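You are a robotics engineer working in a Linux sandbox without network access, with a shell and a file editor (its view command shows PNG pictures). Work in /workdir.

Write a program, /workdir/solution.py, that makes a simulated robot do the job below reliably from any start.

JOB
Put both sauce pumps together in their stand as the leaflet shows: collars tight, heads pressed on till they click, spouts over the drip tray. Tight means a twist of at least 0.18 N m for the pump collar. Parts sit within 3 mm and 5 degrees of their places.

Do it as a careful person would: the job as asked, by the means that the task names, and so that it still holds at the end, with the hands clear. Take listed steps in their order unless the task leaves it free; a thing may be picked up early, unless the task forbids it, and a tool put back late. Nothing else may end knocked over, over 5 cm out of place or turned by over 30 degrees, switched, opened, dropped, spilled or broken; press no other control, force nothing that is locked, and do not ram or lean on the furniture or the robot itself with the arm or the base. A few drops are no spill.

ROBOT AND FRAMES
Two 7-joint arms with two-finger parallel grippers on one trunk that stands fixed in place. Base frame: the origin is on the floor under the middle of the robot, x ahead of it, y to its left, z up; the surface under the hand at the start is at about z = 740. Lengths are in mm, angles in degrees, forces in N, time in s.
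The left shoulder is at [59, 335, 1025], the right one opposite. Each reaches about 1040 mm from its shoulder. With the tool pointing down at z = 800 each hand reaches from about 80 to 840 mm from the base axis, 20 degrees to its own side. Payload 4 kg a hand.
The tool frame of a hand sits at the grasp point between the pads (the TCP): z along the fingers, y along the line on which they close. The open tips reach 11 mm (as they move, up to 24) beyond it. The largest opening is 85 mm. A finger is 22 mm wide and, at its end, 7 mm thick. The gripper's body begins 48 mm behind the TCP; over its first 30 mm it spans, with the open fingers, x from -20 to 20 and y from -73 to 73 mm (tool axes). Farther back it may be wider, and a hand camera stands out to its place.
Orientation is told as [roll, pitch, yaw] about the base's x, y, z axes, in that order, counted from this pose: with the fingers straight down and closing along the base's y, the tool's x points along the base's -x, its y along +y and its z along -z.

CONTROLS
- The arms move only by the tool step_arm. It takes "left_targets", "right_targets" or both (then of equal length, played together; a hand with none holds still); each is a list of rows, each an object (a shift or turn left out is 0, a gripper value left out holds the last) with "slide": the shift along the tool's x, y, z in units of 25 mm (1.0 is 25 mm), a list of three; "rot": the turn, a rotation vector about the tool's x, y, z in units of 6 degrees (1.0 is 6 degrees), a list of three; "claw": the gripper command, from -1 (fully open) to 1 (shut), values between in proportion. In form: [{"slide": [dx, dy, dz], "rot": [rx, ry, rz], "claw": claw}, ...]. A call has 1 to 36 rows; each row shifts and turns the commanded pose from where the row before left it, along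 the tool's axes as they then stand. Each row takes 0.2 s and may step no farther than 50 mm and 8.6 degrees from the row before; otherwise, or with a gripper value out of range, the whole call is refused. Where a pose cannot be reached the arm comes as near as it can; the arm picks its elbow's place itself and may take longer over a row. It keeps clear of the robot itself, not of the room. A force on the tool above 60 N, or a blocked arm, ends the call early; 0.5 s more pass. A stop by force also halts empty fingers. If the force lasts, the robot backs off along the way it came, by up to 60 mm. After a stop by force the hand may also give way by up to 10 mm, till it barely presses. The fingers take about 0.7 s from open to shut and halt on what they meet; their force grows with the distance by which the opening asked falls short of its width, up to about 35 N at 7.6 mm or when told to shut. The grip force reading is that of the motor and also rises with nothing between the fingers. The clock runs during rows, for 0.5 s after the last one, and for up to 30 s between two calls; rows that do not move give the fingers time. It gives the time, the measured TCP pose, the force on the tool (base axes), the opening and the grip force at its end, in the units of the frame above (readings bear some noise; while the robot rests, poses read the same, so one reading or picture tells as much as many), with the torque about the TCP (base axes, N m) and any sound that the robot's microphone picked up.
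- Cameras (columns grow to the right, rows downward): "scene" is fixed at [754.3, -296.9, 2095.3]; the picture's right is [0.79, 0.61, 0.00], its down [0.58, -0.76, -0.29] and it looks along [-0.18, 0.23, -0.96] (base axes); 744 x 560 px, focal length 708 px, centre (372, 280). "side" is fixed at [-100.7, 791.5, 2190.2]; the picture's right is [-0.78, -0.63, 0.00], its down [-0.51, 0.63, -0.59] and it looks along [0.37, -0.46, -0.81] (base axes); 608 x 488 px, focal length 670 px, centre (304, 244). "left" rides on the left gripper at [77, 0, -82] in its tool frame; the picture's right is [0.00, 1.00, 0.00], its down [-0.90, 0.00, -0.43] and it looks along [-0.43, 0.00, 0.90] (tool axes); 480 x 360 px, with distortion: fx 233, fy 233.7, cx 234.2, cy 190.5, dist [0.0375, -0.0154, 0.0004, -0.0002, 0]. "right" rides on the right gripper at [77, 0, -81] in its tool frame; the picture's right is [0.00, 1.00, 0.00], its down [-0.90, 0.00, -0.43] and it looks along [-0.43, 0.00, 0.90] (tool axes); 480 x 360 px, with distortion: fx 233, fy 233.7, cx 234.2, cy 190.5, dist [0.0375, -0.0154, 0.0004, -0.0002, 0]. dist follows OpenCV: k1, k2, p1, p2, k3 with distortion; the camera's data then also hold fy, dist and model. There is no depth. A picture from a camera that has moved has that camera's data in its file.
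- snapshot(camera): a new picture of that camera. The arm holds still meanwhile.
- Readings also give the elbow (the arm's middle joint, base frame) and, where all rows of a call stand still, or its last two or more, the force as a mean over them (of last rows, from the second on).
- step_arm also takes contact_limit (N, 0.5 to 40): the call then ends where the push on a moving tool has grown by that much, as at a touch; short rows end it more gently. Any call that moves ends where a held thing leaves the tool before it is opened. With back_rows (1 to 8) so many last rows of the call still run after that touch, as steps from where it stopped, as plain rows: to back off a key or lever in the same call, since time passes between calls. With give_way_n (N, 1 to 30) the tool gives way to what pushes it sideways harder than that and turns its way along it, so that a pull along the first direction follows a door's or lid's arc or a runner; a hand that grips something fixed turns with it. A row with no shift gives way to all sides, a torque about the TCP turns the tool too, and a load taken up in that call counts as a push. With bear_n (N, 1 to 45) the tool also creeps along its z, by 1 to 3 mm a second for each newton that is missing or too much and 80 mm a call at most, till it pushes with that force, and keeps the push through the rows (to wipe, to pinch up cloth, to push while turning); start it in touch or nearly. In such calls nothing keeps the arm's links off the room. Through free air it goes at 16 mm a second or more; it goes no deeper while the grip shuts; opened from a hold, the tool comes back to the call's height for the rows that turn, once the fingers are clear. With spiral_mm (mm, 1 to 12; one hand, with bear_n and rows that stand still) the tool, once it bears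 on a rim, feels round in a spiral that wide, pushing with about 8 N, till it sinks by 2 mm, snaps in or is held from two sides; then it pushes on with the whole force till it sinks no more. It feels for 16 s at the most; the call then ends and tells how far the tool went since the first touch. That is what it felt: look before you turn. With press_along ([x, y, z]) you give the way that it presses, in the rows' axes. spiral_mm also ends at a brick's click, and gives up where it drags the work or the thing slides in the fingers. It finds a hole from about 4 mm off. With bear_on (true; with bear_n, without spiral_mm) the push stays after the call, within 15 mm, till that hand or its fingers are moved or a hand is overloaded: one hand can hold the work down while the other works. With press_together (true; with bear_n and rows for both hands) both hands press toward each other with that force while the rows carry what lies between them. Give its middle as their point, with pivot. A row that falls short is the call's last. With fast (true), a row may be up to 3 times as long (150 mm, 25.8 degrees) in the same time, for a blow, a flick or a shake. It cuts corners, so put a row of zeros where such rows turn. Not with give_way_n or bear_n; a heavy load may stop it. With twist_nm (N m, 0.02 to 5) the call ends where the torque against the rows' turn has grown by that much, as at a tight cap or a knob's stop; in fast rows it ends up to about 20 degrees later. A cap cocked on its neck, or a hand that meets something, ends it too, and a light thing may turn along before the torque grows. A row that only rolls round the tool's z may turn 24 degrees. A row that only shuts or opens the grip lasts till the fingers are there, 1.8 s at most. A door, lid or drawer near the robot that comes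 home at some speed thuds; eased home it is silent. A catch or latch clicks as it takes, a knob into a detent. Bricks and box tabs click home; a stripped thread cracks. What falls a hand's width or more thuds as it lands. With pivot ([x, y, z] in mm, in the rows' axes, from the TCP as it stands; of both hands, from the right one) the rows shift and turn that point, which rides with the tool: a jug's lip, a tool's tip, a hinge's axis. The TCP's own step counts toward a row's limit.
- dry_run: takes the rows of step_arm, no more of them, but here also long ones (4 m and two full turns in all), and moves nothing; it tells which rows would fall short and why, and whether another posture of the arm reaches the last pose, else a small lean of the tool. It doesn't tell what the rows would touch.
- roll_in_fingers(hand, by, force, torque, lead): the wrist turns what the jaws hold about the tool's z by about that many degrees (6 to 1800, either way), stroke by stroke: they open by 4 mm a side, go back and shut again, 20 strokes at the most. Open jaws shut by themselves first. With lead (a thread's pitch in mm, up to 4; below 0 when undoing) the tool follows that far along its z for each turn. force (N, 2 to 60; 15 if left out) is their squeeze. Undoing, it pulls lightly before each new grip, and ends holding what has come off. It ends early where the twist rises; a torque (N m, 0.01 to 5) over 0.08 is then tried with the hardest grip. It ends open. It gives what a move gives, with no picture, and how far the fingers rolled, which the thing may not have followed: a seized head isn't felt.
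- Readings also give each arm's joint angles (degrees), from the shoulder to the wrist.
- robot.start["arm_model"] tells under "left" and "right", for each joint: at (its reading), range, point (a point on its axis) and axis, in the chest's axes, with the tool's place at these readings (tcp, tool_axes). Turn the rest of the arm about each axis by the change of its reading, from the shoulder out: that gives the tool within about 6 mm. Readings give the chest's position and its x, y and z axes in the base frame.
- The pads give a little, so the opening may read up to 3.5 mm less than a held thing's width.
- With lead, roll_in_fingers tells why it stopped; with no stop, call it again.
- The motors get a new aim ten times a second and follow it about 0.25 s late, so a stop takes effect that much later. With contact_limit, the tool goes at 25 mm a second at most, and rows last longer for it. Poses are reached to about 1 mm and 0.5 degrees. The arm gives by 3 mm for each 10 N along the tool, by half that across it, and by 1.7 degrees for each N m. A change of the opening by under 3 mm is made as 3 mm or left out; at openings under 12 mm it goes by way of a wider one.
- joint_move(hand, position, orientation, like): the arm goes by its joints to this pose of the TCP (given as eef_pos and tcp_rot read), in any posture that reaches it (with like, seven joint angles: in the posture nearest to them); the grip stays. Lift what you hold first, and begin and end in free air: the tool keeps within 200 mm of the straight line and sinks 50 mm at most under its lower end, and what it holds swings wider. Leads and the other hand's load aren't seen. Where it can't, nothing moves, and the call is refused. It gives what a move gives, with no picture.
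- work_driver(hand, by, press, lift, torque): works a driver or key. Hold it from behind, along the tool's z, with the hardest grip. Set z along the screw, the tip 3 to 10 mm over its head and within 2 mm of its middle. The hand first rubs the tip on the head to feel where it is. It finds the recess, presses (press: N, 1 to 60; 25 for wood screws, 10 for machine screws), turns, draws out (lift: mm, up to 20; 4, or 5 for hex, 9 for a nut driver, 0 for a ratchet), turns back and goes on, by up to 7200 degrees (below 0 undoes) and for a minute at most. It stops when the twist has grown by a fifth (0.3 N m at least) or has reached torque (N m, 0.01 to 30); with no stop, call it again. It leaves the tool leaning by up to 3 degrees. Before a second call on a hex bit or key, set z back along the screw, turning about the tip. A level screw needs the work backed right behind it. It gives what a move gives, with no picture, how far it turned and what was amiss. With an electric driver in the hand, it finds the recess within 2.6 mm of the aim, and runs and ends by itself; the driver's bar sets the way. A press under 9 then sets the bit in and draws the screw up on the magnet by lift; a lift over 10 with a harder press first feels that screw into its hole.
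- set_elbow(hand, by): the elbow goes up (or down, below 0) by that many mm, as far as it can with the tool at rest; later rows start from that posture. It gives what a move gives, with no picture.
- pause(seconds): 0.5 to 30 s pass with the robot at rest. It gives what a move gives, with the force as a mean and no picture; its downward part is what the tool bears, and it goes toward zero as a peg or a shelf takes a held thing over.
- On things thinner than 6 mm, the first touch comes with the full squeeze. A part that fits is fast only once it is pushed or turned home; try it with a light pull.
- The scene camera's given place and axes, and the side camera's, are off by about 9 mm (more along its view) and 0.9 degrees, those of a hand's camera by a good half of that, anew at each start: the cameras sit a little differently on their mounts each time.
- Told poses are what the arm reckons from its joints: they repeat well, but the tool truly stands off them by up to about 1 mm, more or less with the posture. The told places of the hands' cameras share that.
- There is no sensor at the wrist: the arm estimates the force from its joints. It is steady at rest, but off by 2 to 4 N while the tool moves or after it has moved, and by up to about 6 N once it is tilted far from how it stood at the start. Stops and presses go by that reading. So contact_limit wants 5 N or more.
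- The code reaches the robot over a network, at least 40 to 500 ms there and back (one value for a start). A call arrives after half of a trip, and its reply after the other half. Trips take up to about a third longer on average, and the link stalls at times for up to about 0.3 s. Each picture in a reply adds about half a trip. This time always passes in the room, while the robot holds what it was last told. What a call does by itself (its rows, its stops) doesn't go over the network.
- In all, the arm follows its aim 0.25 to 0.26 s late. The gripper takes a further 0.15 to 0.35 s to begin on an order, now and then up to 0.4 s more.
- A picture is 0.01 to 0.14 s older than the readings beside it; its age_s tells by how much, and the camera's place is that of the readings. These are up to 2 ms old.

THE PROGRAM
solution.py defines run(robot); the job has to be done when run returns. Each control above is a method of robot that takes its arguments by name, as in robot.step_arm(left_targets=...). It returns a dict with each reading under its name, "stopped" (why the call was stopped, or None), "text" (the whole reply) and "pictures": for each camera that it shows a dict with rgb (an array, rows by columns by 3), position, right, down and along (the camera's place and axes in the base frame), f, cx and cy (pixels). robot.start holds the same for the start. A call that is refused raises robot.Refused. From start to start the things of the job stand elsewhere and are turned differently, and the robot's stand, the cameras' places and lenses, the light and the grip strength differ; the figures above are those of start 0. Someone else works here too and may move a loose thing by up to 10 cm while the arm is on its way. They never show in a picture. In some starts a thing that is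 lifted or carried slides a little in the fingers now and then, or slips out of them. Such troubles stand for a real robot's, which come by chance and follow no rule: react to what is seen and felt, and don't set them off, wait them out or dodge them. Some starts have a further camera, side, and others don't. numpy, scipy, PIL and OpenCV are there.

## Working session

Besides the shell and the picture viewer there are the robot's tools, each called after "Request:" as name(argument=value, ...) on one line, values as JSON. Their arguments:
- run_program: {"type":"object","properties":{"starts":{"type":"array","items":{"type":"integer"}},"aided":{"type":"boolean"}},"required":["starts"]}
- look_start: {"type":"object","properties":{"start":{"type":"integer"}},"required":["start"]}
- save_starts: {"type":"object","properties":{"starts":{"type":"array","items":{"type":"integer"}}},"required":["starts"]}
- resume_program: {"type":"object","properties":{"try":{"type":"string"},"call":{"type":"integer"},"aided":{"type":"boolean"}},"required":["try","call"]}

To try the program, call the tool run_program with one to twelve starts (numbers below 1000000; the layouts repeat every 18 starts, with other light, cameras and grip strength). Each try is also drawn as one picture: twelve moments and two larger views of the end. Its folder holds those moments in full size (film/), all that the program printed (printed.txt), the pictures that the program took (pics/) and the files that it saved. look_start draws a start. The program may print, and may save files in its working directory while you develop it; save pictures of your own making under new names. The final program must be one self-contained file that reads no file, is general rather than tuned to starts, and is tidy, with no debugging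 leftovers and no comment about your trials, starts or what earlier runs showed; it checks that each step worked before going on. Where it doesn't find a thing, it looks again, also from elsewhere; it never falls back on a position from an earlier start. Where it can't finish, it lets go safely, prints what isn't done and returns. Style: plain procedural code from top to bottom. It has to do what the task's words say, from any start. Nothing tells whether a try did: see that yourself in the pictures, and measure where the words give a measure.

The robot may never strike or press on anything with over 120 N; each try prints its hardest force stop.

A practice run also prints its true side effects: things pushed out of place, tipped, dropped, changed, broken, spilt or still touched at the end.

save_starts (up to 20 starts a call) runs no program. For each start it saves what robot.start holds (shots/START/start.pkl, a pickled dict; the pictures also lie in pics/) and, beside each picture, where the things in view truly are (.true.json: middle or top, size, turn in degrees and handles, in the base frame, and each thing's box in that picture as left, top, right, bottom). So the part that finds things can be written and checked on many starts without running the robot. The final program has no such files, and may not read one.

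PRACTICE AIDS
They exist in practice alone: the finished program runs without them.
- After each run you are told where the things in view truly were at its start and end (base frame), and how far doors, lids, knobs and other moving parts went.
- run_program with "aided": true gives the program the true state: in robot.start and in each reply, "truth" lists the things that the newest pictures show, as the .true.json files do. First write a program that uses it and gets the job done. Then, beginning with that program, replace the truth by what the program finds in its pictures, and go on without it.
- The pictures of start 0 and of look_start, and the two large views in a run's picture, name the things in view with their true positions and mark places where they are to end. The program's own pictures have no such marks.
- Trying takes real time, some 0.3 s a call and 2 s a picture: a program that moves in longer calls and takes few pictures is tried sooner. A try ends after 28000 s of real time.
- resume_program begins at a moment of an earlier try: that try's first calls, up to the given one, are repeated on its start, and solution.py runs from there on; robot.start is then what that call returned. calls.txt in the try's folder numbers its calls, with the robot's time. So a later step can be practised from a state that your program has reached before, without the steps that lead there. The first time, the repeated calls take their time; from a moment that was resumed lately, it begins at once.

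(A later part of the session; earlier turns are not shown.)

```bash
cd /workdir && cat src/f_plan.py
```

```text
# ---------------------------------------------------------------- room to move

room = dict(clutter=np.zeros((0, 3)), wall=-480.0)
held = {}       # while something is carried: the grip, the part and how it sits in the tool frame
misses = []     # the tool poses at which a grip has failed
hand_models = {}
OPENING = 13    # how much wider than a part the fingers open


def hand_model(width, spare=0):
    """The hand as it closes on something this wide, with its pads short of that by spare."""
    key = round(width), spare
    if key not in hand_models:
        hand_models[key] = shape(gripper(key[0] + spare, min(key[0] + OPENING, 85)), 1000)
    return hand_models[key]


def gap_to(model, T, points):
    """The least distance between a hand at this pose and any of the points, up to 25."""
    local = apply(inv(T), points)
    local = local[(local[:, 2] < 50) & (abs(local[:, 1]) < 100) & (abs(local[:, 0] - 22) < 103)]
    return min(clearance(model, local).min(), 25) if len(local) else 25


def gap_to_room(model, T):
    return min(gap_to(model, T, room['clutter']), apply(T, model['corners'])[:, 1].min() - room['wall'])


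def gap(model, T, points):
    """The least distance between a hand and the points, the room, the table and what lies flat on it."""
    corners = apply(T, model['corners'])
    flat = [clearance(SHAPE[t['kind']], apply(inv(t['T']), corners)).min() for t in things if t['kind'] in FLAT]
    return min([gap_to(model, T, points), gap_to_room(model, T), corners[:, 2].min() - TABLE] + flat)


def obstacles(near, *but):
    """Points of the things round a place."""
    points = np.vstack([bulk(t) for t in things if all(t is not other for other in but)])
    return points[(points[:, 2] > TABLE + 11) & (norm(points[:, :2] - near[:2], axis=1) < 380)]


def travel_level():
    return max([TABLE + 115] + [bulk(t)[:, 2].max() for t in things if t is not held.get('part')]) + 18


def raised(T, points, level):
    """Each pose lifted till all of these points of the tool frame lie over the level."""
    T = T.copy()
    T[..., 2, 3] = np.maximum(T[..., 2, 3], level - (T[..., 2, :3] @ points.T).min(-1))
    return T


def route(hand, start, goal, model, points, roll=None):
    """Up from the start, over all things and clear of the room, and down to the goal."""
    level = travel_level()
    first, last = raised(start, points, level), raised(goal, points, level)
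    way = [first]
    for T in sweep(hand, first, last, roll)[:-1]:
        T = raised(T, points, level)
        for _ in range(12):
            if min(gap_to_room(model, T) - 12, apply(T, points)[:, 1].min() - room['wall'] - 12) > 0:
                break
            T = shift(*10 * unit((np.array([420, 0, 0]) - T[:3, 3]) * [1, 1, 0])) @ T
        way.append(T)
    return way + [last, goal]


def carried(hand):
    """The hand as it is now, and its outermost points together with those of its load."""
    if held.get('hand') != hand:
        model = hand_model(reading[hand + '_width'] - OPENING)
        return model, model['corners']
    model = hand_model(reading[hand + '_width'])
    return model, np.vstack([model['corners'], apply(held['sits'], SHAPE[held['part']['kind']]['bulk'])])


def travel(hand, goal, tries=2):
    """The elbow strays as the hand turns; the right arm, which has the wall beside it, goes in legs to set it back."""
    way = route(hand, aim[hand], goal, *carried(hand), SIDE[hand] * reading[hand + '_joint angles'][6])
    turning = sum(norm(motion(inv(a) @ b)[3:] * [2.5, 2.5, 1]) for a, b in zip(way, way[1:]))
    for leg in np.array_split(way, 1 + int(turning / 110) * (hand == 'right')):
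        stopped = move(hand, *leg)
        keep_elbow_up(hand)
        if stopped:
            break
    if stopped and 'left the tool' not in stopped:
        if not tries:
            raise GiveUp('the %s arm was stopped on its way' % hand)
        move(hand, shift(*unit(np.array([420, 0, 1200]) - aim[hand][:3, 3]) * 50) @ aim[hand])
        travel(hand, goal, tries - 1)


def camera_over(x, y, z, yaw, lean):
    """The tool pose that brings the camera to a point; with a lean of 25 it looks straight down."""
    return shift(x, y, z) @ turn(Z, yaw) @ turn(Y, lean) @ DOWN @ shift(-77, 0, 82)


def park(hand):
    T = camera_over(410, 340 * SIDE[hand], 1110, 180, 0)
    if norm(T - aim[hand]) > 10:
        travel(hand, T)


def take_turn(hand):
    """Clears the table for this hand."""
    park(OTHER[hand])


# ---------------------------------------------------------------- grips

STANDOFF = 55   # how far back along the fingers a grip begins
MEETING_STANDOFF = 90   # the same where one hand takes a part from the other


def grips(kind, point, width, yaws, tilts, depths, extra=0, axis=np.eye(4)):
    """Ways to hold a part, each with the tool's pose in the part's frame.

    The pads touch at the point, where the part is this wide, one of the depths behind the fingertips.
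    The hand is tilted off the z of axis by an angle between the two tilts, and turned about it by one of the yaws.
    """
    found = []
    for yaw, tilt, depth in itertools.product(yaws, range(-165, 181, 15), depths):
        T = shift(*point) @ axis @ turn(Z, yaw) @ turn(Y, tilt) @ DOWN @ shift(z=depth - fingertip(width))
        if tilts[0] <= abs(tilt) <= tilts[1] and gap_to(hand_model(width, 4), T, SHAPE[kind]['bulk']) > 1.2:
            found.append(dict(T=T, width=width, point=np.array(point, float),
                              price=min(angle(abs(T[:3, 2]), Z) / 20, 3) + depths[0] - depth + extra))
    return found


# The grips with which a part is set into its place, and further ones for taking it up when it has fallen over.
JAR_GRIPS = grips('strawberry jar', (0, 0, 67), 54, [90], (0, 60), [12]) + \
    grips('strawberry jar', (0, 0, 67), 74, [0], (0, 60), [12], 2)
GRIPS = {
    'strawberry jar': JAR_GRIPS,
    'chocolate jar': JAR_GRIPS,
    'lid': grips('lid', (0, 0, 19), 32, range(0, 180, 15), (0, 30), [8, 5]),
    'barrel': grips('barrel', (0, 0, 89), 29.5, [0], (0, 75), [8, 5]),
    'ball': [g for x in (0, 6, -6) for g in grips('ball', (x, 0, 0), 14, [0], (0, 0), [4.5, 3], abs(x) / 3)],
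    'plunger': grips('plunger', (0, 0, 83), 11, [0], (0, 90), [10, 6]),
    'collar': grips('collar', (0, 0, 17), 42, [0], (0, 60), [9, 6]),
    'head': grips('head', (0, 0, 24), 33.5, range(0, 360, 15), (0, 45), [11, 7]),
    'tray': grips('tray', (64, 0, 16.5), 41, [0, 180], (45, 60), [4]) +
    [g for x in (0, 45) for g in grips('tray', (x, 0, 12), 41, [0], (0, 15), [6])],
}
ANY, ACROSS, LENGTHWISE = (0, 180), (45, 135), turn(X, 90)
JAR_RESCUES = [g for side in (-1, 0, 1) for x, y, width, yaw in ((0, 25, 54, 90), (15, 0, 74, 0)) for z in (12, 66)
               for g in grips('strawberry jar', (side * x, side * y, z), width, [yaw], (45, 180), [12], 1)]
RESCUES = {
    'strawberry jar': JAR_RESCUES,
    'chocolate jar': JAR_RESCUES,
    'lid': [g for y in (0, 24, -24) for g in grips('lid', (0, y, 7), 58, [90], (135, 180), [6], abs(y) / 8)] +
    grips('lid', (0, 0, 7), 78, [0], (135, 180), [6], 3) + grips('lid', (0, 0, 2), 47, [90], (180, 180), [2.5], 4),
    'barrel': [g for z in (12, 28, 44, 60, 72) for g in grips('barrel', (0, 0, z), 22, [0], (45, 180), [7], abs(z - 44) / 16 + 1)],
    'ball': [],
    'plunger': [g for z in (20, 36, 48, 80) for g in grips('plunger', (0, 0, z), 11.5, [0], ACROSS, [5, 2.5], 2)] +
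    grips('plunger', (0, 0, 7), 12.8, [0], (60, 180), [5], 4),
    'collar': grips('collar', (0, 0, 9), 42, [0], (120, 180), [9]) + grips('collar', (0, 0, 13), 42, [0], (75, 105), [6], 2) +
    grips('collar', (0, 0, 13.3), 26.6, [0], (0, 0), [-3], 3, LENGTHWISE),
    'head': grips('head', (0, 0, 7), 23.4, range(0, 360, 30), (75, 180), [6]) +
    [g for y in (-35, -60) for g in grips('head', (0, y, 16), 7.6, range(0, 360, 20), (90, 90), [5], 2, LENGTHWISE)] +
    grips('head', (0, 0, 13.1), 26.3, [0], ANY, [2], 3, LENGTHWISE),
    'tray': [g for x in (20, 50) for g in grips('tray', (x, 0, 6), 41, [0], (135, 180), [6], x / 25)] +
    [g for x in (-45, 0, 45) for g in grips('tray', (x, 0, 8.5), 17, [0], ANY, [-6], 2, LENGTHWISE) if abs(g['T'][1, 2]) > 0.8],
}


def symmetries(kind):
    """The turns that leave a part as it is."""
    tilts = (0, -15, 15, -30, 30) if kind == 'ball' else (0,)
    return np.array([turn(Z, a) @ turn(Y, tilt) for a in range(0, 360, KINDS[kind][1] or 15) for tilt in tilts])


def holds(part, pose, choices, seated=False, without=None):
    """For each of the numbered grips, the ways to hold the part at this pose, on the table or in its place.

    Each way has the tool's pose, the poses in which the hand comes and goes over all things, empty and loaded,
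    and the poses close to things that it passes. They are sorted by their strain.
    """
    found, level, kind = {}, travel_level(), part['kind']
    turns, centre = symmetries(kind), middle(body(kind, pose))
    points = obstacles(centre, part, without)
    for number, grip in choices.items():
        hand, model, T = grip['hand'], hand_model(grip['width']), pose @ turns @ grip['T']
        barred = T[:, 2, 2] > 0.1 if seated else (T[:, 2, 2] > -0.4) | (SIDE[hand] * T[:, 1, 3] < -130)
        if barred.all():
            continue
        load = np.vstack([model['corners'], apply(inv(grip['T']), SHAPE[kind]['corners'])])
        back, waiting = T @ shift(z=-STANDOFF), T.copy()
        close = [T, shift(z=45) @ T]
        if seated:
            waiting[:, :3, 3] -= 45 * pose[:3, 1] if kind == 'tray' else 40 * unit(T[:, :3, 0] * [1, 1, 0])
            close = [T] + [shift(z=z) @ P for P in (back, waiting) for z in (15, 60, 105) if kind == 'tray']
        clear = [raised(back, model['corners'], level), raised(waiting, load, level), raised(T, load, level)]
        cost = strain(hand, np.array([T] + clear)).max(0) + 2 * (1 + T[:, 2, 2]) + grip['price'] / 2
        cost += 2 * sum((norm(T[:, :3, 3] - miss[:3, 3], axis=1) < 20) & (abs(T[:, :3, 1] @ miss[:3, 1]) > 0.9) for miss in misses)
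        cost[barred] = np.inf
        ways = [dict(strain=cost[i], kind=kind, grip=grip, model=model, points=points, pose=pose @ turns[i], symmetry=turns[i],
                     tool=T[i], empty=clear[0][i], loaded=clear[1][i], close=[P[i] for P in close], clear=[P[i] for P in clear])
                for i in np.argsort(cost) if cost[i] < np.inf]
        if ways:
            found[number] = ways
    return found


def crowding(way):
    """The price of how near the hand comes to things on this way."""
    least = 25
    for T in way['close']:
        least = min(least, gap(way['model'], T, way['points']))
        if least < 0.5:
            return np.inf
    least = min([least] + [gap_to_room(way['model'], T) - 4 for T in way['clear']])
    return 12 * np.exp(-least / 3) if least >= 0.5 else np.inf


def cheapest(ways):
    best = dict(price=np.inf)
    for way in ways:
        if way['strain'] >= best['price'] - 0.3:
            break
        if 'price' not in way:
            way['price'] = way['strain'] + crowding(way)
        best = min(best, way, key=lambda w: w['price'])
    return best


def joined(part, starts, ends, count):
    """The cheapest plans that take a part from one pose to another with one grip."""
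    plans = []
    for least, choice in sorted((starts[c][0]['strain'] + ends[c][0]['strain'], c) for c in starts if c in ends):
        if len(plans) >= count and least >= plans[count - 1]['price']:
            break
        start = cheapest(starts[choice])
        end = cheapest(ends[choice]) if start['price'] < np.inf else start
        if end['price'] < np.inf:
            plans.append(dict(price=start['price'] + end['price'], part=part, start=start, end=end))
            plans.sort(key=lambda plan: plan['price'])
    return plans


def feasible(plan):
    """Asks the robot whether the arm can go the whole way of a plan."""
    a, b = plan['start'], plan['end']
    hand = a['grip']['hand']
    take_turn(hand)
    there = sweep(hand, aim[hand], a['empty'], SIDE[hand] * reading[hand + '_joint angles'][6])
    across = sweep(hand, a['loaded'], b['loaded'])
    return in_reach(hand, there[::1 + len(there) // 12] + [a['empty'], a['tool'], a['loaded']] +
                    across[::1 + len(across) // 12] + [b['loaded'], b['tool'], b['empty']])


def free_places(part, rest=(0, 0), apart=25):
    """Poses in which the part would lie in this way, level and apart from all else, in no particular order."""
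    kind = part['kind']
    standing = np.vstack([bulk(t) for t in things if t is not part])
    standing = cKDTree(np.vstack([standing[standing[:, 2] > TABLE + 12], bulk(things[0]), room['clutter']])[:, :2])
    lying = resting(kind, rest) @ shift(z=2 * (kind == 'ball'))
    for x, y, yaw in np.random.default_rng(0).permutation(lattice(range(340, 661, 40), range(-340, 341, 40), range(0, 360, 20))):
        pose = shift(x, y, TABLE) @ turn(Z, yaw) @ lying
        points = apply(pose, SHAPE[kind]['inside'])
        if points[:, 0].min() > room['near'] + 15 and standing.query(points[:, :2])[0].min() > apart:
            under = ground(np.vstack([points + offset for offset in lattice((-7, 7), (-7, 7), [0])]))
            if np.ptp(under) == 0:
                yield shift(z=under[0] - TABLE) @ pose


def numbered(choices):
    return dict(enumerate(dict(grip, hand=hand) for grip in choices for hand in HANDS))


def takings(part, without=None):
    """The ways to take a part up as it lies."""
    return holds(part, part['T'], numbered(GRIPS[part['kind']] + RESCUES[part['kind']]), without=without)


def usable(options):
    """The grips that have a free way."""
    return {number: ways[0]['grip'] for number, ways in options.items() if cheapest(ways)['price'] < np.inf}


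def detours(part, starts, ends):
    """Plans that stand a part where it can be taken anew for the goal."""
    takes, gives = {n: grip for n, grip in usable(starts).items() if grip['T'][2, 2] < -0.4}, usable(ends)
    plans = []
    for pose in itertools.islice(free_places(part), 400 * bool(takes and gives)):
        first = joined(part, starts, holds(part, pose, takes), 1)
        second = joined(part, holds(part, pose, gives), ends, 1) if first else []
        plans += [dict(first[0], price=first[0]['price'] + plan['price'], detour=True) for plan in second[:1]]
        if len(plans) > 20:
            break
    return plans


def clearings(part, starts, ends=None):
    """Plans that only move a part to where it has more room."""
    takes, plans = usable(starts), []
    for rest in KINDS[part['kind']][2] * bool(takes):
        for pose in itertools.islice(free_places(part, rest, 40), 60):
            plans += [dict(plan, detour=True, clearing=True) for plan in joined(part, starts, holds(part, pose, takes), 1)[:1]]
        if plans:
            break
    return plans


def unblockings(part, starts, ends):
    """Plans that move a neighbour without which the part could be taken."""
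    for other in loose(neighbours(part, 150)):
        plans = clearings(other, takings(other)) if usable(takings(part, other)) else []
        if plans:
            return plans
    return []


def meeting(start):
    """The best pose in the air at which the other hand can take a part that is held in this way, and its grip."""
    giver, kind = start['grip']['hand'], start['kind']
    poses = np.array([pose_with_roll(giver, np.array([540, 60, 1050]), unit(np.array([x, -SIDE[giver], z])), roll)
                      for x, z, roll in lattice((-0.3, 0, 0.3, 0.7), (-0.7, -0.3, 0, 0.2), range(-135, 136, 15))])
    own, choices = strain(giver, poses), []
    for grip, symmetry in itertools.product(GRIPS[kind], symmetries(kind)[::1 if KINDS[kind][1] else 2]):
        across = inv(start['grip']['T']) @ symmetry @ grip['T']
        if across[2, 2] < 0.4 and grip['price'] < 2.5:
            taking = np.array([poses @ across, poses @ across @ shift(z=-MEETING_STANDOFF)])
            cost = own + strain(OTHER[giver], taking).max(0) + grip['price'] + 2 * (1 + across[2, 2])
            choices.append((np.where(SIDE[giver] * taking[0, :, 1, 2] > 0.2, cost, np.inf), grip, symmetry, across))
    for cost, grip, symmetry, across in sorted(choices, key=lambda choice: choice[0].min()):
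        model = hand_model(grip['width'])
        if cost.min() < np.inf and gap_to(start['model'], inv(across), model['bulk']) > 5:
            for i in np.argsort(cost)[:12]:
                both = (start['model'], poses[i]), (model, poses[i] @ across @ shift(z=-MEETING_STANDOFF))
                if all(gap_to_room(m, T) > 15 and apply(T, m['corners'])[:, 2].min() > TABLE + 190 for m, T in both):
                    return dict(price=cost[i], symmetry=symmetry, grip=dict(grip, hand=OTHER[giver]),
                                tool=poses[i], loaded=poses[i], empty=poses[i])
    return dict(price=np.inf)


def handovers(part, starts, ends):
    """Plans that turn a part over by passing it to the other hand."""
    plans = []
    for start in sorted((cheapest(ways) for ways in starts.values()), key=lambda way: way['price'])[:25]:
        end = meeting(start) if start['price'] < np.inf and len(plans) < 5 else dict(price=np.inf)
        if end['price'] < np.inf:
            plans.append(dict(price=start['price'] + end['price'], part=part, start=start, end=end, handover=True))
    return plans


def make_plan(parts, goal):
    """The best way to bring one of the parts to the goal; else to where it can be taken anew; else to make room for it."""
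    options = [(part, takings(part), holds(part, goal, numbered(GRIPS[part['kind']]), True)) for part in parts]
    for planner in (lambda *option: joined(*option, 8), detours, handovers, clearings, unblockings):
        for plan in sorted([plan for option in options for plan in planner(*option)], key=lambda plan: plan['price'])[:30]:
            if feasible(plan):
                return plan
    return None
```

```bash
cd /workdir && sed -n 1,330p src/g_job.py
```

```text
# ---------------------------------------------------------------- looking

STEPS = ('jar', 'lid', 'barrel', 'ball', 'plunger', 'collar', 'head')      # for each pump; the tray comes last
NEEDED = ['left mat', 'right mat', 'strawberry jar', 'chocolate jar', 'tray'] + \
         [kind for kind in ('lid', 'head', 'collar', 'barrel', 'plunger', 'ball') for _ in range(2)]
pumps = [dict(sauce='strawberry'), dict(sauce='chocolate')]     # each gains the parts that are in their places
dropped = []    # the parts that have fallen from the fingers


def look(hand):
    if held.get('hand') == hand:
        held['part']['T'] = tool(hand) @ held['sits']
    view = make_view(robot.snapshot(camera=hand)['pictures'][hand], hand, tool(hand), reading[hand + '_width'])
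    if hand not in wood:
        balance_white(view)
    return view


def look_from(hand, T):
    travel(hand, raised(T, carried(hand)[1], travel_level()))
    return look(hand)


def forget(thing):
    things[:] = [t for t in things if t is not thing]


def find_stand(hand):
    for x, z in ((540, 1100), (440, 1100), (620, 1080)):
        view = look_from(hand, camera_over(x, 10 * SIDE[hand], z, 180, 20))
        tries = guesses('stand', (0, 0), paint_volume([view], 'pale', 10), 8)
        support, T = max([spot(body('stand', on_table(t['T'])), view) for t in tries] + [(0, None)], key=lambda s: s[0])
        if support > 0.5:
            ray = T[:3, 3] - camera(view)[:3, 3]
            return dict(body('stand', on_table(shift(*ray * (TABLE - T[2, 3]) / ray[2]) @ T)), placed=True)
    raise GiveUp('the stand was not found')


def calibrate_cameras():
    """Finds the stand and, on it, how the hand cameras sit on their mounts."""
    take_turn('left')
    stand = find_stand('left')
    things.append(stand)
    views = []
    for hand in HANDS:
        take_turn(hand)
        s = SIDE[hand]
        views.append(look_from(hand, camera_over(540, 10 * s, 1100, 180, 20)))
        for roll, z in ((-110 * s, 930), (0, 900), (110 * s, 930)):
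            views.append(look_from(hand, pose_with_roll(hand, np.r_[stand['T'][:2, 3], z], -Z, roll) @ shift(-20)))
    for view in views:
        view['support'], T = spot(stand, view)
        view['own'] = inv(camera(view)) @ stand['T'] @ inv(T) @ camera(view)
    views = [v for v in views if v['support'] > 0.45]
    if any(sum(v['hand'] == hand for v in views) < 2 for hand in HANDS):
        raise GiveUp('the stand was not seen well enough to set the cameras')
    calibrate(views, stand)
    stand['T'] = on_table(stand['T'])
    aim.update({hand: bias[hand] @ aim[hand] for hand in HANDS})
    return stand


def survey(hand, again):
    """Pictures of this hand's side of the table; each time again from somewhat other places."""
    take_turn(hand)
    set_fingers(hand, 85)
    s = SIDE[hand]
    dx, dy = [(0, 0), (-45, -50), (35, -30)][again % 3]
    return [look_from(hand, camera_over(x + dx, (y + dy) * s, z, yaw, lean)) for x, y, z, yaw, lean in (
        (520, 30, 1080, 180, 20), (600, 170, 1040, 180, 25), (600, 320, 1040, 180, 25), (580, 300, 1040, -90 * s, 22),
        (420, 300, 1040, -90 * s, 22), (340, 250, 1040, 180, 10), (430, 160, 1040, 180, 18))]


def map_room(views):
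    """Notes the wall at the table's right edge and what else stands on the table."""
    near, right, left = table_edges(views)
    top = np.zeros_like(paint_volume(views[:1], 'any', 1)[0], np.uint8)
    top[near + 3:, right + 3:left - 2] = 1
    clutter = clutter_map(views)
    room['near'], room['wall'] = CORNER[0] + CELL * near, CORNER[1] + CELL * right - 6
    room['open'] = cv2.dilate(top, disc(15)) * (1 - clutter * top)
    room['open'][int((FARTHEST - CORNER[0]) / CELL):] = 0
    inward = CELL * cv2.distanceTransform(clutter * top, cv2.DIST_L2, 3)[::2, ::2]
    room['clutter'] = np.array([CORNER + [2 * CELL * i, 2 * CELL * j, z] for i, j in np.argwhere((inward > 0) & (inward < 90))
                                for z in 30 + 4 * inward[i, j] - np.array([0, 15, 30])]).reshape(-1, 3)


def refit(thing, views, reach=5, but=None):
    """Fits a thing near where it is thought to be. False if the views show that place without it, None if they hide it."""
    views = showing(views, thing)
    near = [t for t in neighbours(thing, 260) if t is not but]
    seen = sum(len(visible_edges(v, thing, near)[0]) for v in views)
    if seen < 12 or seen < 0.3 * sum(len(visible_edges(v, thing)[0]) for v in views) and not thing.get('placed'):
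        return None
    shifts = lattice(np.linspace(-reach, reach, 11), np.linspace(-reach, reach, 11), [0])
    scores = edge_scores(thing, views, shifts, near) - 0.05 * norm(shifts, axis=1) / reach
    found = body(thing['kind'], shift(*shifts[scores.argmax()]) @ thing['T'])
    if thing.get('placed'):
        support = fit(found, views, BLURS, FLUSH, near, thing['T'])
    else:
        support = fit_loose(found, views, (2, 2, 1.5, 2, 2, 2), near)
    thing['score'] = support + 0.3 * colour_match(found, views)
    if thing['score'] < (0.33 if thing.get('placed') or thing['kind'] == 'plunger' else 0.42):
        return False
    thing['T'] = found['T']
    return True


def wrong_way_up(part, views):
    """Whether the views show the other end than was thought of a dropped part whose ends are alike in outline; corrects that."""
    name = part['kind'].split()[-1]
    least = {'jar': 0.2, 'collar': 0.33, 'tray': 0.13}.get(name)
    if part['kind'] not in dropped or not least or abs(part['T'][2, 2]) < 0.8:
        return False
    turned_over = part['T'] @ shift(z=SHAPE[part['kind']]['bulk'][:, 2].max()) @ turn(X, 180)
    top = body('top of ' + name, max(part['T'], turned_over, key=lambda T: T[2, 2]))
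    if (fit(top, views, [0.7], FLUSH) > least) == (part['T'][2, 2] > 0) or top['edges'] < 15:
        return False
    part['T'] = turned_over
    return True


def follow_stand(hand, view):
    """Tells whether the stand has been moved, and if so notes the new place of it and of all that is in it."""
    stand, seen, here = things[0], dict(things[0]), aim[hand]
    if refit(seen, [view], 2, but=stand) is None or seen['score'] > 0.73:
        return False
    free = OTHER[hand] if held else hand
    take_turn(free)
    views = [look_from(free, camera_over(np.clip(stand['T'][0, 3] + dx, 400, 600), stand['T'][1, 3], 1080, 180, 20)) for dx in (-30, 40)]
    take_turn(hand)
    travel(hand, here)
    shifts = lattice(range(-111, 112, 3), range(-111, 112, 3), [0])
    tries = [body('stand', stand['T'] @ turn(Z, yaw)) for yaw in range(-20, 21, 2)]
    scores = np.array([edge_scores(t, views, shifts, most=150) for t in tries])
    i, j = np.unravel_index(scores.argmax(), scores.shape)
    found = body('stand', shift(*shifts[j]) @ tries[i]['T'])
    if fit(found, views, (2,) + BLURS, FLUSH) < 0.4 or norm(motion(inv(stand['T']) @ found['T'])) < 4:
        return False
    change = found['T'] @ inv(stand['T'])
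    for thing in things:
        if thing.get('placed'):
            thing['T'] = change @ thing['T']
    return True


def missing():
    kinds = list(NEEDED)
    for thing in things[1:]:
        kinds.remove(thing['kind'])
    return kinds


def find(kind, views, volumes):
    """The best find of a kind by its colour; volumes keeps what has been worked out from these views."""
    paint = KINDS[kind][0]
    if paint not in volumes:
        volumes[paint] = (paint_volume(views, paint) - paint_volume(backdrop, paint)).clip(0) * room['open']
    return search(kind, volumes[paint], views, 0.9 if dropped else 0.6)


def first_survey():
    """Maps the table and finds the parts, from further places too while some are missing."""
    views = []
    for again, least in enumerate((0.57, 0.5, 0.45)):
        if missing():
            views += survey('right', again) + survey('left', again)
            map_room(views)
            volumes = {}
            for kind in missing():
                found = find(kind, views, volumes)
                if found['score'] > least:
                    things.append(found)
            map_room(views)
    if missing():
        raise GiveUp('not found: ' + ', '.join(missing()))
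    parts = np.vstack([apply(t['T'], SHAPE[t['kind']]['corners']) for t in things if t['kind'] not in FLAT])
    for view in views[:14]:
        view = leave_out(view, parts)
        backdrop.append(dict(view, lines=view['lines'] * cv2.resize(view['paints']['any'], view['rgb'].shape[1::-1])[..., None]))


def examine(kind, place, views, tries, least):
    """Looks at a place from close by and from three sides, and adds the part of this kind that is there."""
    hand = 'left' if place[1] > 0 else 'right'
    take_turn(hand)
    set_fingers(hand, 85)
    over = np.r_[np.clip(place[:2], (330, -380), (660, 380)), travel_level() + 25]
    poses = [pose_with_roll(hand, over, -Z, roll) @ shift(-20) for roll in (-100, 0, 100)]
    views += [look_from(hand, T) for T in poses if gap_to_room(hand_model(72), T) > 15]
    found = comb(kind, place, views, tries)
    if found['score'] > least and evidence(found) > 15 and middle(found)[0] < FARTHEST:
        wrong_way_up(found, showing(views, found))
        things.append(found)


def look_for(kind, hand, rounds=3):
    """Looks over the table, this hand's side first, and closely at doubtful places, till no part of this kind is missing."""
    for again, least in enumerate((0.5, 0.46, 0.42)[:rounds]):
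        views = []
        for side in (hand, OTHER[hand]):
            if kind in missing():
                views += survey(side, again)
                for thing in loose(things):
                    if refit(thing, views) is False:
                        forget(thing)
                found = find(kind, views, {})
                if found['score'] > 0.62 and (kind == 'ball' or not dropped):
                    things.append(found)
                elif found['score'] > 0.3:
                    examine(kind, middle(found), views, [found], least)
        for place in suspects(views, 3 * (rounds > 1)):
            if kind in missing():
                examine(kind, place, views, [], least)


# ---------------------------------------------------------------- handling

def let_go(hand, width, back=STANDOFF):
    if held.get('hand') == hand:
        held.clear()
    set_fingers(hand, min(width + OPENING, 85))
    move(hand, aim[hand] @ shift(z=-back))


def holding():
    return reading[held['hand'] + '_width'] > 3.5


def grasp(part, grip):
    """Goes onto a part along the fingers and shuts them; tells whether it is in the hand."""
    hand, target = grip['hand'], part['T'] @ grip['T']
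    move(hand, target @ shift(z=-30), target, contact_limit=7)
    if norm(tool(hand)[:3, 3] - target[:3, 3]) < 3 and abs(set_fingers(hand, 0) - grip['width']) < 3.5:
        held.update(grip, part=part, sits=inv(tool(hand)) @ part['T'])
        held['sits'][1, 3] -= apply(held['sits'], grip['point'])[1]
        return True
    misses.append(target)
    let_go(hand, grip['width'])
    return False


def pick(part, way):
    """Takes a part after two last looks; whatever has moved meanwhile is forgotten. Tells whether it is in the hand."""
    grip = way['grip']
    hand, part['T'] = grip['hand'], way['pose']
    take_turn(hand)
    set_fingers(hand, min(grip['width'] + OPENING, 85))
    travel(hand, way['empty'])
    views = []
    for nearer in (False, True):
        if nearer:
            move(hand, part['T'] @ grip['T'] @ shift(z=-STANDOFF + 15))
        views.append(look(hand))
        gone = [t for t in [part] + loose(neighbours(part, 130)) if refit(t if t is part else dict(t), views[-1:], but=t) is False]
        for thing in gone:
            forget(thing)
        if gone:
            return False
    refit(part, views, reach=1)
    if wrong_way_up(part, views):
        return False
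    if not grasp(part, grip):
        forget(part)
        return False
    move(hand, shift(z=30) @ aim[hand], step=15)
    return True


def fit_in_hand(view):
    """Measures how the part sits in the fingers; the farther it seems to have slid, the clearer that has to show."""
    part, T = held['part'], view['tool']
    touch = T @ shift(*apply(held['sits'], held['point']))
    shifts = lattice(np.arange(-8, 8.1), [0], np.arange(-8, 13))
    slid = []
    for tilt in (0, -4, 4, -8, 8, -14, 14, -22, 22, -32, 32) if part['kind'] != 'ball' else (0,):
        swung = body(part['kind'], touch @ turn(Y, tilt) @ inv(touch) @ T @ held['sits'])
        doubts = 0.01 * norm(shifts, axis=1) + 0.003 * abs(tilt)
        scores = edge_scores(swung, [view], shifts @ T[:3, :3].T, most=120) - doubts
        i = scores.argmax()
        slid.append((scores[i], shift(*T[:3, :3] @ shifts[i]) @ swung['T'], 0.02 + 0.6 * doubts[i] + 0.15 * (part['kind'] == 'tray')))
    tries = [(T @ held['sits'], (0.6, 0.3, 0.3, 0.5, 1, 2), 0)]
    tries += [(pose, (1, 0.3, 1, 0.5, 2, 2), doubt) for _, pose, doubt in sorted(slid, key=lambda s: -s[0])[:4]]
    usual = len(visible_edges(view, part)[0])
    best = dict(score=0.25)
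    for pose, slack, doubt in tries:
        found = body(part['kind'], pose)
        support = fit(found, [view], (2, 2, 1.5, 1.5, 1, 1, 1), slack, about=touch)
        found['score'] = 0.25 + (support - 0.25) * min(found['edges'] / max(usual, 1), 1) - doubt
        best = max(best, found, key=lambda t: t['score'])
    part['score'] = best['score']
    if 'T' in best:
        part['T'], held['sits'] = best['T'], inv(T) @ best['T']


def way_from_here(pose, seated=False):
    """The cheapest way to bring the part to a pose with the grip that the hand now has on it."""
    grip = dict(held, T=inv(held['sits']))
    return cheapest(holds(held['part'], pose, {0: grip}, seated).get(0, []))


def put_down(way=None):
    """Lays the part in the hand down and lets go: the given way, else on a free place, else where it came from."""
    hand, part = held['hand'], held['part']
    if holding() and not way:
        ways = [way_from_here(pose) for pose in itertools.islice(free_places(part), 60)]
        way = min(ways + [dict(part['taken'], price=1000)], key=lambda way: way['price'])
    if holding():
        travel(hand, way['loaded'])
    if holding():
        fit_in_hand(look(hand))
        T = way['pose'] @ inv(held['sits'])
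        move(hand, shift(z=40) @ T)
        for _ in range(3):
            if holding() and tool(hand)[2, 3] > T[2, 3] + 6:
                move(hand, shift(z=-6) @ T, step=20, contact_limit=6)
    if holding():
        part['T'] = way['pose']
    else:
        dropped.append(part['kind'])
        forget(part)
    let_go(hand, held['width'])


def hand_over(way):
    """Passes the part to the other hand, if that gets hold of it."""
    giver, width, part, grip = held['hand'], held['width'], held['part'], way['grip']
    travel(giver, way['tool'])
    if holding():
```

```bash
cd /workdir && sed -n 330,660p src/g_job.py
```

```text
    if holding():
        fit_in_hand(look(giver))
        part['T'] = part['T'] @ way['symmetry']
        set_fingers(grip['hand'], min(grip['width'] + OPENING, 85))
        travel(grip['hand'], part['T'] @ grip['T'] @ shift(z=-MEETING_STANDOFF))
    if holding() and grasp(part, grip):
        let_go(giver, width, MEETING_STANDOFF)
    take_turn(held['hand'])


# ---------------------------------------------------------------- fitting parts together

# For each kind: what it goes into, the mouth of that, how far under the mouth its foot ends up,
# how far over that place it is let go, and by how much it may stop short of that and still be in.
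SEATS = {
    'strawberry jar': ('stand', (-POCKET_X, POCKET_Y, 45), 36.7, 0, 12),
    'chocolate jar': ('stand', (POCKET_X, POCKET_Y, 45), 36.7, 0, 12),
    'lid': ('jar', (0, 0, 78), 6, 0, 2.7),
    'barrel': ('lid', (0, 0, 24), 85, 9, 12),
    'ball': ('barrel', (0, 0, 93), 83, 90, 3),
    'plunger': ('barrel', (0, 0, 93), 62, 0, 15),
    'collar': ('lid', (0, 0, 24), 11.4, 6, 8),
    'head': ('plunger', (0, 0, 102), 11, 4.5, 3.2),
    'tray': ('stand', (0, TRAY_Y, 12.2), 3.9, 0, 2.2),
}


def seat(kind, pump):
    """The pose of a part in its place."""
    into, mouth, depth = SEATS[kind][:3]
    facing = pump['jar' if kind == 'lid' else 'stand']['T'][:3, 0]
    return frame(unit(facing * [1, 1, 0]), Z, apply(pump[into]['T'], np.array(mouth, float)) - depth * Z)


def touch_up(thing, view):
    """Corrects the place of a seated part by a new view, if that shows it clearly and close to where it was."""
    found = dict(thing)
    if refit(found, [view], 2, but=thing) and found['score'] > 0.45:
        change = motion(inv(thing['T']) @ found['T'])
        thing['T'] = thing['T'] @ nudge(change * (0.7 if norm(change[:3]) < 2.5 else 0.3))


def press(hand, **options):
    call('step_arm', **{hand + '_targets': [{}] * 8}, press_along=(-tool(hand)[2, :3]).tolist(), **options)
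    aim[hand] = tool(hand)


def clicked(since):
    return any('snap' in text or 'click' in text for text in replies[since:])


def insert(way, pump):
    """Sets the part in the hand into its place; tells whether it got there."""
    hand, kind = held['hand'], held['part']['kind']
    into, _, depth, early, leeway = SEATS[kind]
    over, since = 67 if kind == 'collar' else max(depth + 7, early + 5), len(replies)

    def tool_at(height):
        place = seat(kind, pump)
        if kind == 'collar' and height > 22:
            place[:2, 3] = pump['plunger']['T'][:2, 3]
        return shift(z=height) @ place @ way['symmetry'] @ inv(held['sits'])

    def arrived():
        return holding() and tool(hand)[2, 3] - tool_at(early)[2, 3] < leeway

    travel(hand, way['loaded'])
    if not holding():
        return False
    view = look(hand)
    fit_in_hand(view)
    if follow_stand(hand, view) or angle(tool_at(0)[:3, 2], way['tool'][:3, 2]) > 8:
        way = way_from_here(shift(z=early) @ seat(kind, pump), True)
        return way['price'] < np.inf and insert(way, pump)
    for name in [into] + ['plunger'] * (kind == 'collar'):
        touch_up(pump[name], view)
    entry = raised(tool_at(over), carried(hand)[1], travel_level())
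    if kind == 'tray':
        entry = shift(*-45 * seat(kind, pump)[:3, 1]) @ tool_at(over + 6)
    move(hand, entry)
    for attempt in range(4):
        if holding():
            move(hand, tool_at(over))
        if not holding():
            return False
        fit_in_hand(look(hand))
        heights = [over - 2] + [24, 20] * (kind == 'collar') + [early if kind in ('ball', 'barrel') else early - min(leeway, 7)]
        move(hand, *map(tool_at, heights), step=10, contact_limit=6)
        if attempt and holding() and not arrived():
            press(hand, bear_n=10, spiral_mm=3 + attempt)
        for force in (18, 24, 30):
            if kind == 'head' and arrived() and not clicked(since):
                press(hand, bear_n=force)
        if arrived() and (kind != 'head' or clicked(since)):
            return True
    if holding():
        move(hand, tool_at(over), entry)
    return False


def come_over(kind, pump, height, opening, across=Z):
    """Brings the better hand to just over a point at a height over a part's foot, fingers straight down and closing across a direction.

    Returns the hand, its pose at the point and its view.
    """
    point = seat(kind, pump)[:3, 3] + height * Z
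    choices = [(strain(hand, T) + norm(T - aim[hand]) / 100 + 2 * norm(T[:3, :3] - aim[hand][:3, :3]), hand, T) for hand in HANDS
               for T in (pose_with_roll(hand, point, -Z, roll) for roll in range(-60, 61, 15)) if abs(T[:3, 1] @ across) < 0.5]
    _, hand, T = min(choices, key=lambda c: c[0])
    take_turn(hand)
    set_fingers(hand, opening)
    travel(hand, shift(z=35) @ T)
    view = look(hand)
    return come_over(kind, pump, height, opening, across) if follow_stand(hand, view) else (hand, T, view)


def holds_twist(hand):
    """Turns on in small steps with the hardest grip; tells whether the twist grew to 0.3 N m."""
    twists = [reading[hand + '_torque'][2]]
    while len(twists) < 10 and twists[-1] < min(twists) + 0.3:
        call('step_arm', **{hand + '_targets': [{'rot': [0, 0, 0.25]}] * 2 + [{}]})
        twists.append(reading[hand + '_torque'][2])
    return twists[-1] >= min(twists) + 0.3


def tighten(pump):
    """Screws the collar down; returns the hand that did so and whether the collar came tight."""
    hand, T, _ = come_over('collar', pump, 14 + fingertip(42), 42 + OPENING)
    tight = False
    for lower in (0, 4, 4, 4):
        if not tight:
            set_fingers(hand, 42 + OPENING)
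            move(hand, shift(z=-lower) @ T, contact_limit=7)
            call('roll_in_fingers', hand=hand, by=900, force=15, torque=0.3, lead=3)
            tight = 'rose' in reading['text'] and set_fingers(hand, 0) > 38 and holds_twist(hand)
            aim[hand] = tool(hand)
    let_go(hand, 42)
    return hand, tight


def unscrew(pump):
    """Backs off a collar that has jammed short of its place."""
    hand, T, _ = come_over('collar', pump, 18 + fingertip(42), 42 + OPENING)
    move(hand, T, contact_limit=7)
    call('roll_in_fingers', hand=hand, by=-720, force=40, lead=-3)
    aim[hand] = tool(hand)
    let_go(hand, 42)


def level(pump):
    """Presses a head square with the flat of the shut fingertips; returns the hand that did so."""
    hand, T, _ = come_over('head', pump, 26.3 + fingertip(0), 0)
    move(hand, shift(z=10) @ T, T, step=10, contact_limit=6)
    press(hand, bear_n=14)
    let_go(hand, 40, 30)
    return hand


def ball_inside(hand, ball, pump):
    """Looks down the barrel for the ball's colour; where that is too dark to tell, whether the ball lies elsewhere."""
    T = pose_with_roll(hand, aim[hand][:3, 3], -Z, wrist_roll(hand, aim[hand]))
    view = look_from(hand, shift(*pump['barrel']['T'][:2, 3] - (T @ mount[hand])[:2, 3]) @ T)
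    ball.update(T=seat('ball', pump), placed=True)
    if paint_share([view], 'blue', surroundings(ball)[0], np.zeros((1, 3))).mean() > 0.08:
        return True
    forget(ball)
    look_for('ball', hand, rounds=1)
    if 'ball' not in missing():
        return False
    things.append(ball)
    return True


def in_place(hand, part, pump):
    """Looks whether a part sits in its place, from other sides too if it seems not to; if not, it is loose where it was seen."""
    kind, views = part['kind'], [look(hand)]
    home = seat(kind, pump)
    centre = home @ shift(*SHAPE[kind]['middle'])
    slack = (3, 3, 3, 0.05 if kind == 'tray' else 4, 4, 4)      # the border of the tray's grille would pass for a tilted edge
    for roll in (None, -70, 70):
        if roll:
            views.append(look_from(hand, pose_with_roll(hand, home[:3, 3], -Z, roll) @ shift(-20)))
        part.update(T=home, placed=True, score=0)
        seen = refit(part, views, 3)
        if kind != 'collar' and wrong_way_up(part, views):
            part.update(placed=False, score=1)
            return False
        tries = [body(kind, shift(z=z) @ home) for z in (0, 5)]
        for thing in tries:
            thing['score'] = fit(thing, views, BLURS, slack, neighbours(part, 200), about=centre) + 0.3 * colour_match(thing, views)
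        free = max(tries, key=lambda t: t['score'])
        if free['score'] < part['score'] + 0.1:
            free = part
        off = motion(inv(home) @ free['T'])
        if seen and norm(off[:3]) < 3 and norm(off[3:6 if KINDS[kind][1] else 5]) < 4:
            return True
    part.update(T=free['T'], score=free['score'], placed=False)
    return False


def finish(hand, part, pump):
    """Fastens a part that has been set in, where it needs that, and checks it; tells whether it is done."""
    kind, fast = part['kind'], False
    if kind == 'ball':
        return ball_inside(hand, part, pump)
    if kind == 'collar':
        hand, fast = tighten(pump)
    if kind == 'head':
        hand, fast = level(pump), True
    if in_place(hand, part, pump):
        if kind == 'collar' and not fast:
            raise GiveUp('a collar did not come tight')
    elif kind == 'collar' and part['score'] > 0.55 and 3 < (part['T'] - seat(kind, pump))[2, 3] < 10:
        unscrew(pump)
    elif fast:
        part.update(T=seat(kind, pump), placed=True)
    elif part['score'] < 0.42:
        forget(part)
    return part['placed']


def install(kind, pump):
    """Brings a part of this kind to its place in a pump, trying again till it is there."""
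    hand, stuck = 'left', 0
    for _ in range(16):
        if missing():
            lost = missing()[0]
            look_for(lost, hand)
            if lost in missing():
                raise GiveUp('a %s is nowhere to be seen' % lost)
            continue
        parts = [t for t in loose(things) if t['kind'] == kind]
        plan = make_plan(parts, shift(z=SEATS[kind][3]) @ seat(kind, pump))
        if plan is None:
            stuck += 1
            if stuck > 2:
                raise GiveUp('there is no way to bring the %s to its place' % kind)
            forget(min(parts, key=lambda part: part['score']))
            continue
        hand, part = plan['start']['grip']['hand'], plan['part']
        part['taken'] = plan['start']
        if not pick(part, plan['start']):
            continue
        if plan.get('handover'):
            hand_over(plan['end'])
            put_down()
        elif plan.get('detour'):
            put_down(plan['end'])
        elif holding() and insert(plan['end'], pump):
            part['T'] = tool(hand) @ held['sits']
            let_go(hand, held['width'])
            if finish(hand, part, pump):
                pump[kind.split()[-1]] = part
                return
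        else:
            put_down()
    raise GiveUp('the %s would not go into its place' % kind)


def aim_spout(pump):
    """Measures where a spout points, and turns the head till that is over the tray."""
    head = pump['head']
    for _ in range(3):
        hand, T, view = come_over('head', pump, 19 + fingertip(33.5), 33.5 + OPENING, head['T'][:3, 1])
        home, views, near = seat('head', pump), [view], neighbours(head, 200)
        tries = [body('head', home @ turn(Z, yaw)) for yaw in range(-60, 61, 2)]
        scores = [edge_scores(t, views, lattice((-1, 0, 1), (-1, 0, 1), [0]), near, 200).max() for t in tries]
        found = tries[np.argmax(scores - 0.001 * abs(np.arange(-60, 61, 2)))]
        fit(found, views, BLURS, FLUSH, near)
        head['T'], yaw = found['T'], motion(inv(home) @ found['T'])[5]
        if abs(yaw) < 3:
            return
        if abs(T[:3, 1] @ head['T'][:3, 1]) < 0.7:
            if not move(hand, T, contact_limit=7) and set_fingers(hand, 0) > 30:
                move(hand, T @ turn(Z, yaw), twist_nm=0.5)
            let_go(hand, 33.5, 35)
    raise GiveUp('a spout does not point over the tray')


def prepare():
    for hand in HANDS:
        keep_elbow_up(hand)
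    stand = calibrate_cameras()
    first_survey()
    for pump in pumps:
        pump['stand'] = stand


def assemble():
    for pump in pumps:
        install(pump['sauce'] + ' jar', pump)
    farther_first = sorted(pumps, key=lambda pump: -pump['jar']['T'][0, 3])
    for kind in STEPS[1:]:
        for pump in farther_first:
            install(kind, pump)
    install('tray', pumps[0])
    for pump in pumps:
        aim_spout(pump)


def withdraw():
    """Lays down what is still in a hand and brings both hands clear."""
    if held:
        put_down()
    for hand in sorted(HANDS, key=lambda hand: abs(aim[hand][1, 3])):
        park(hand)


def run(the_robot):
    global robot
    robot = the_robot
    reading.update(robot.start)
    aim.update({hand: tool(hand) for hand in HANDS})
    try:
        prepare()
        assemble()
        print('Both pumps are put together.')
    except (GiveUp, robot.Refused) as reason:
        left = ['%s of the %s pump' % (kind, pump['sauce']) for kind in STEPS for pump in pumps if kind not in pump]
        print('Stopped: %s. Not in place: %s.' % (reason, ', '.join(left + ['drip tray'] * ('tray' not in pumps[0])) or 'a spout'))
    try:
        withdraw()
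    except (GiveUp, robot.Refused) as reason:
        print('The hands are not clear: %s.' % reason)
```

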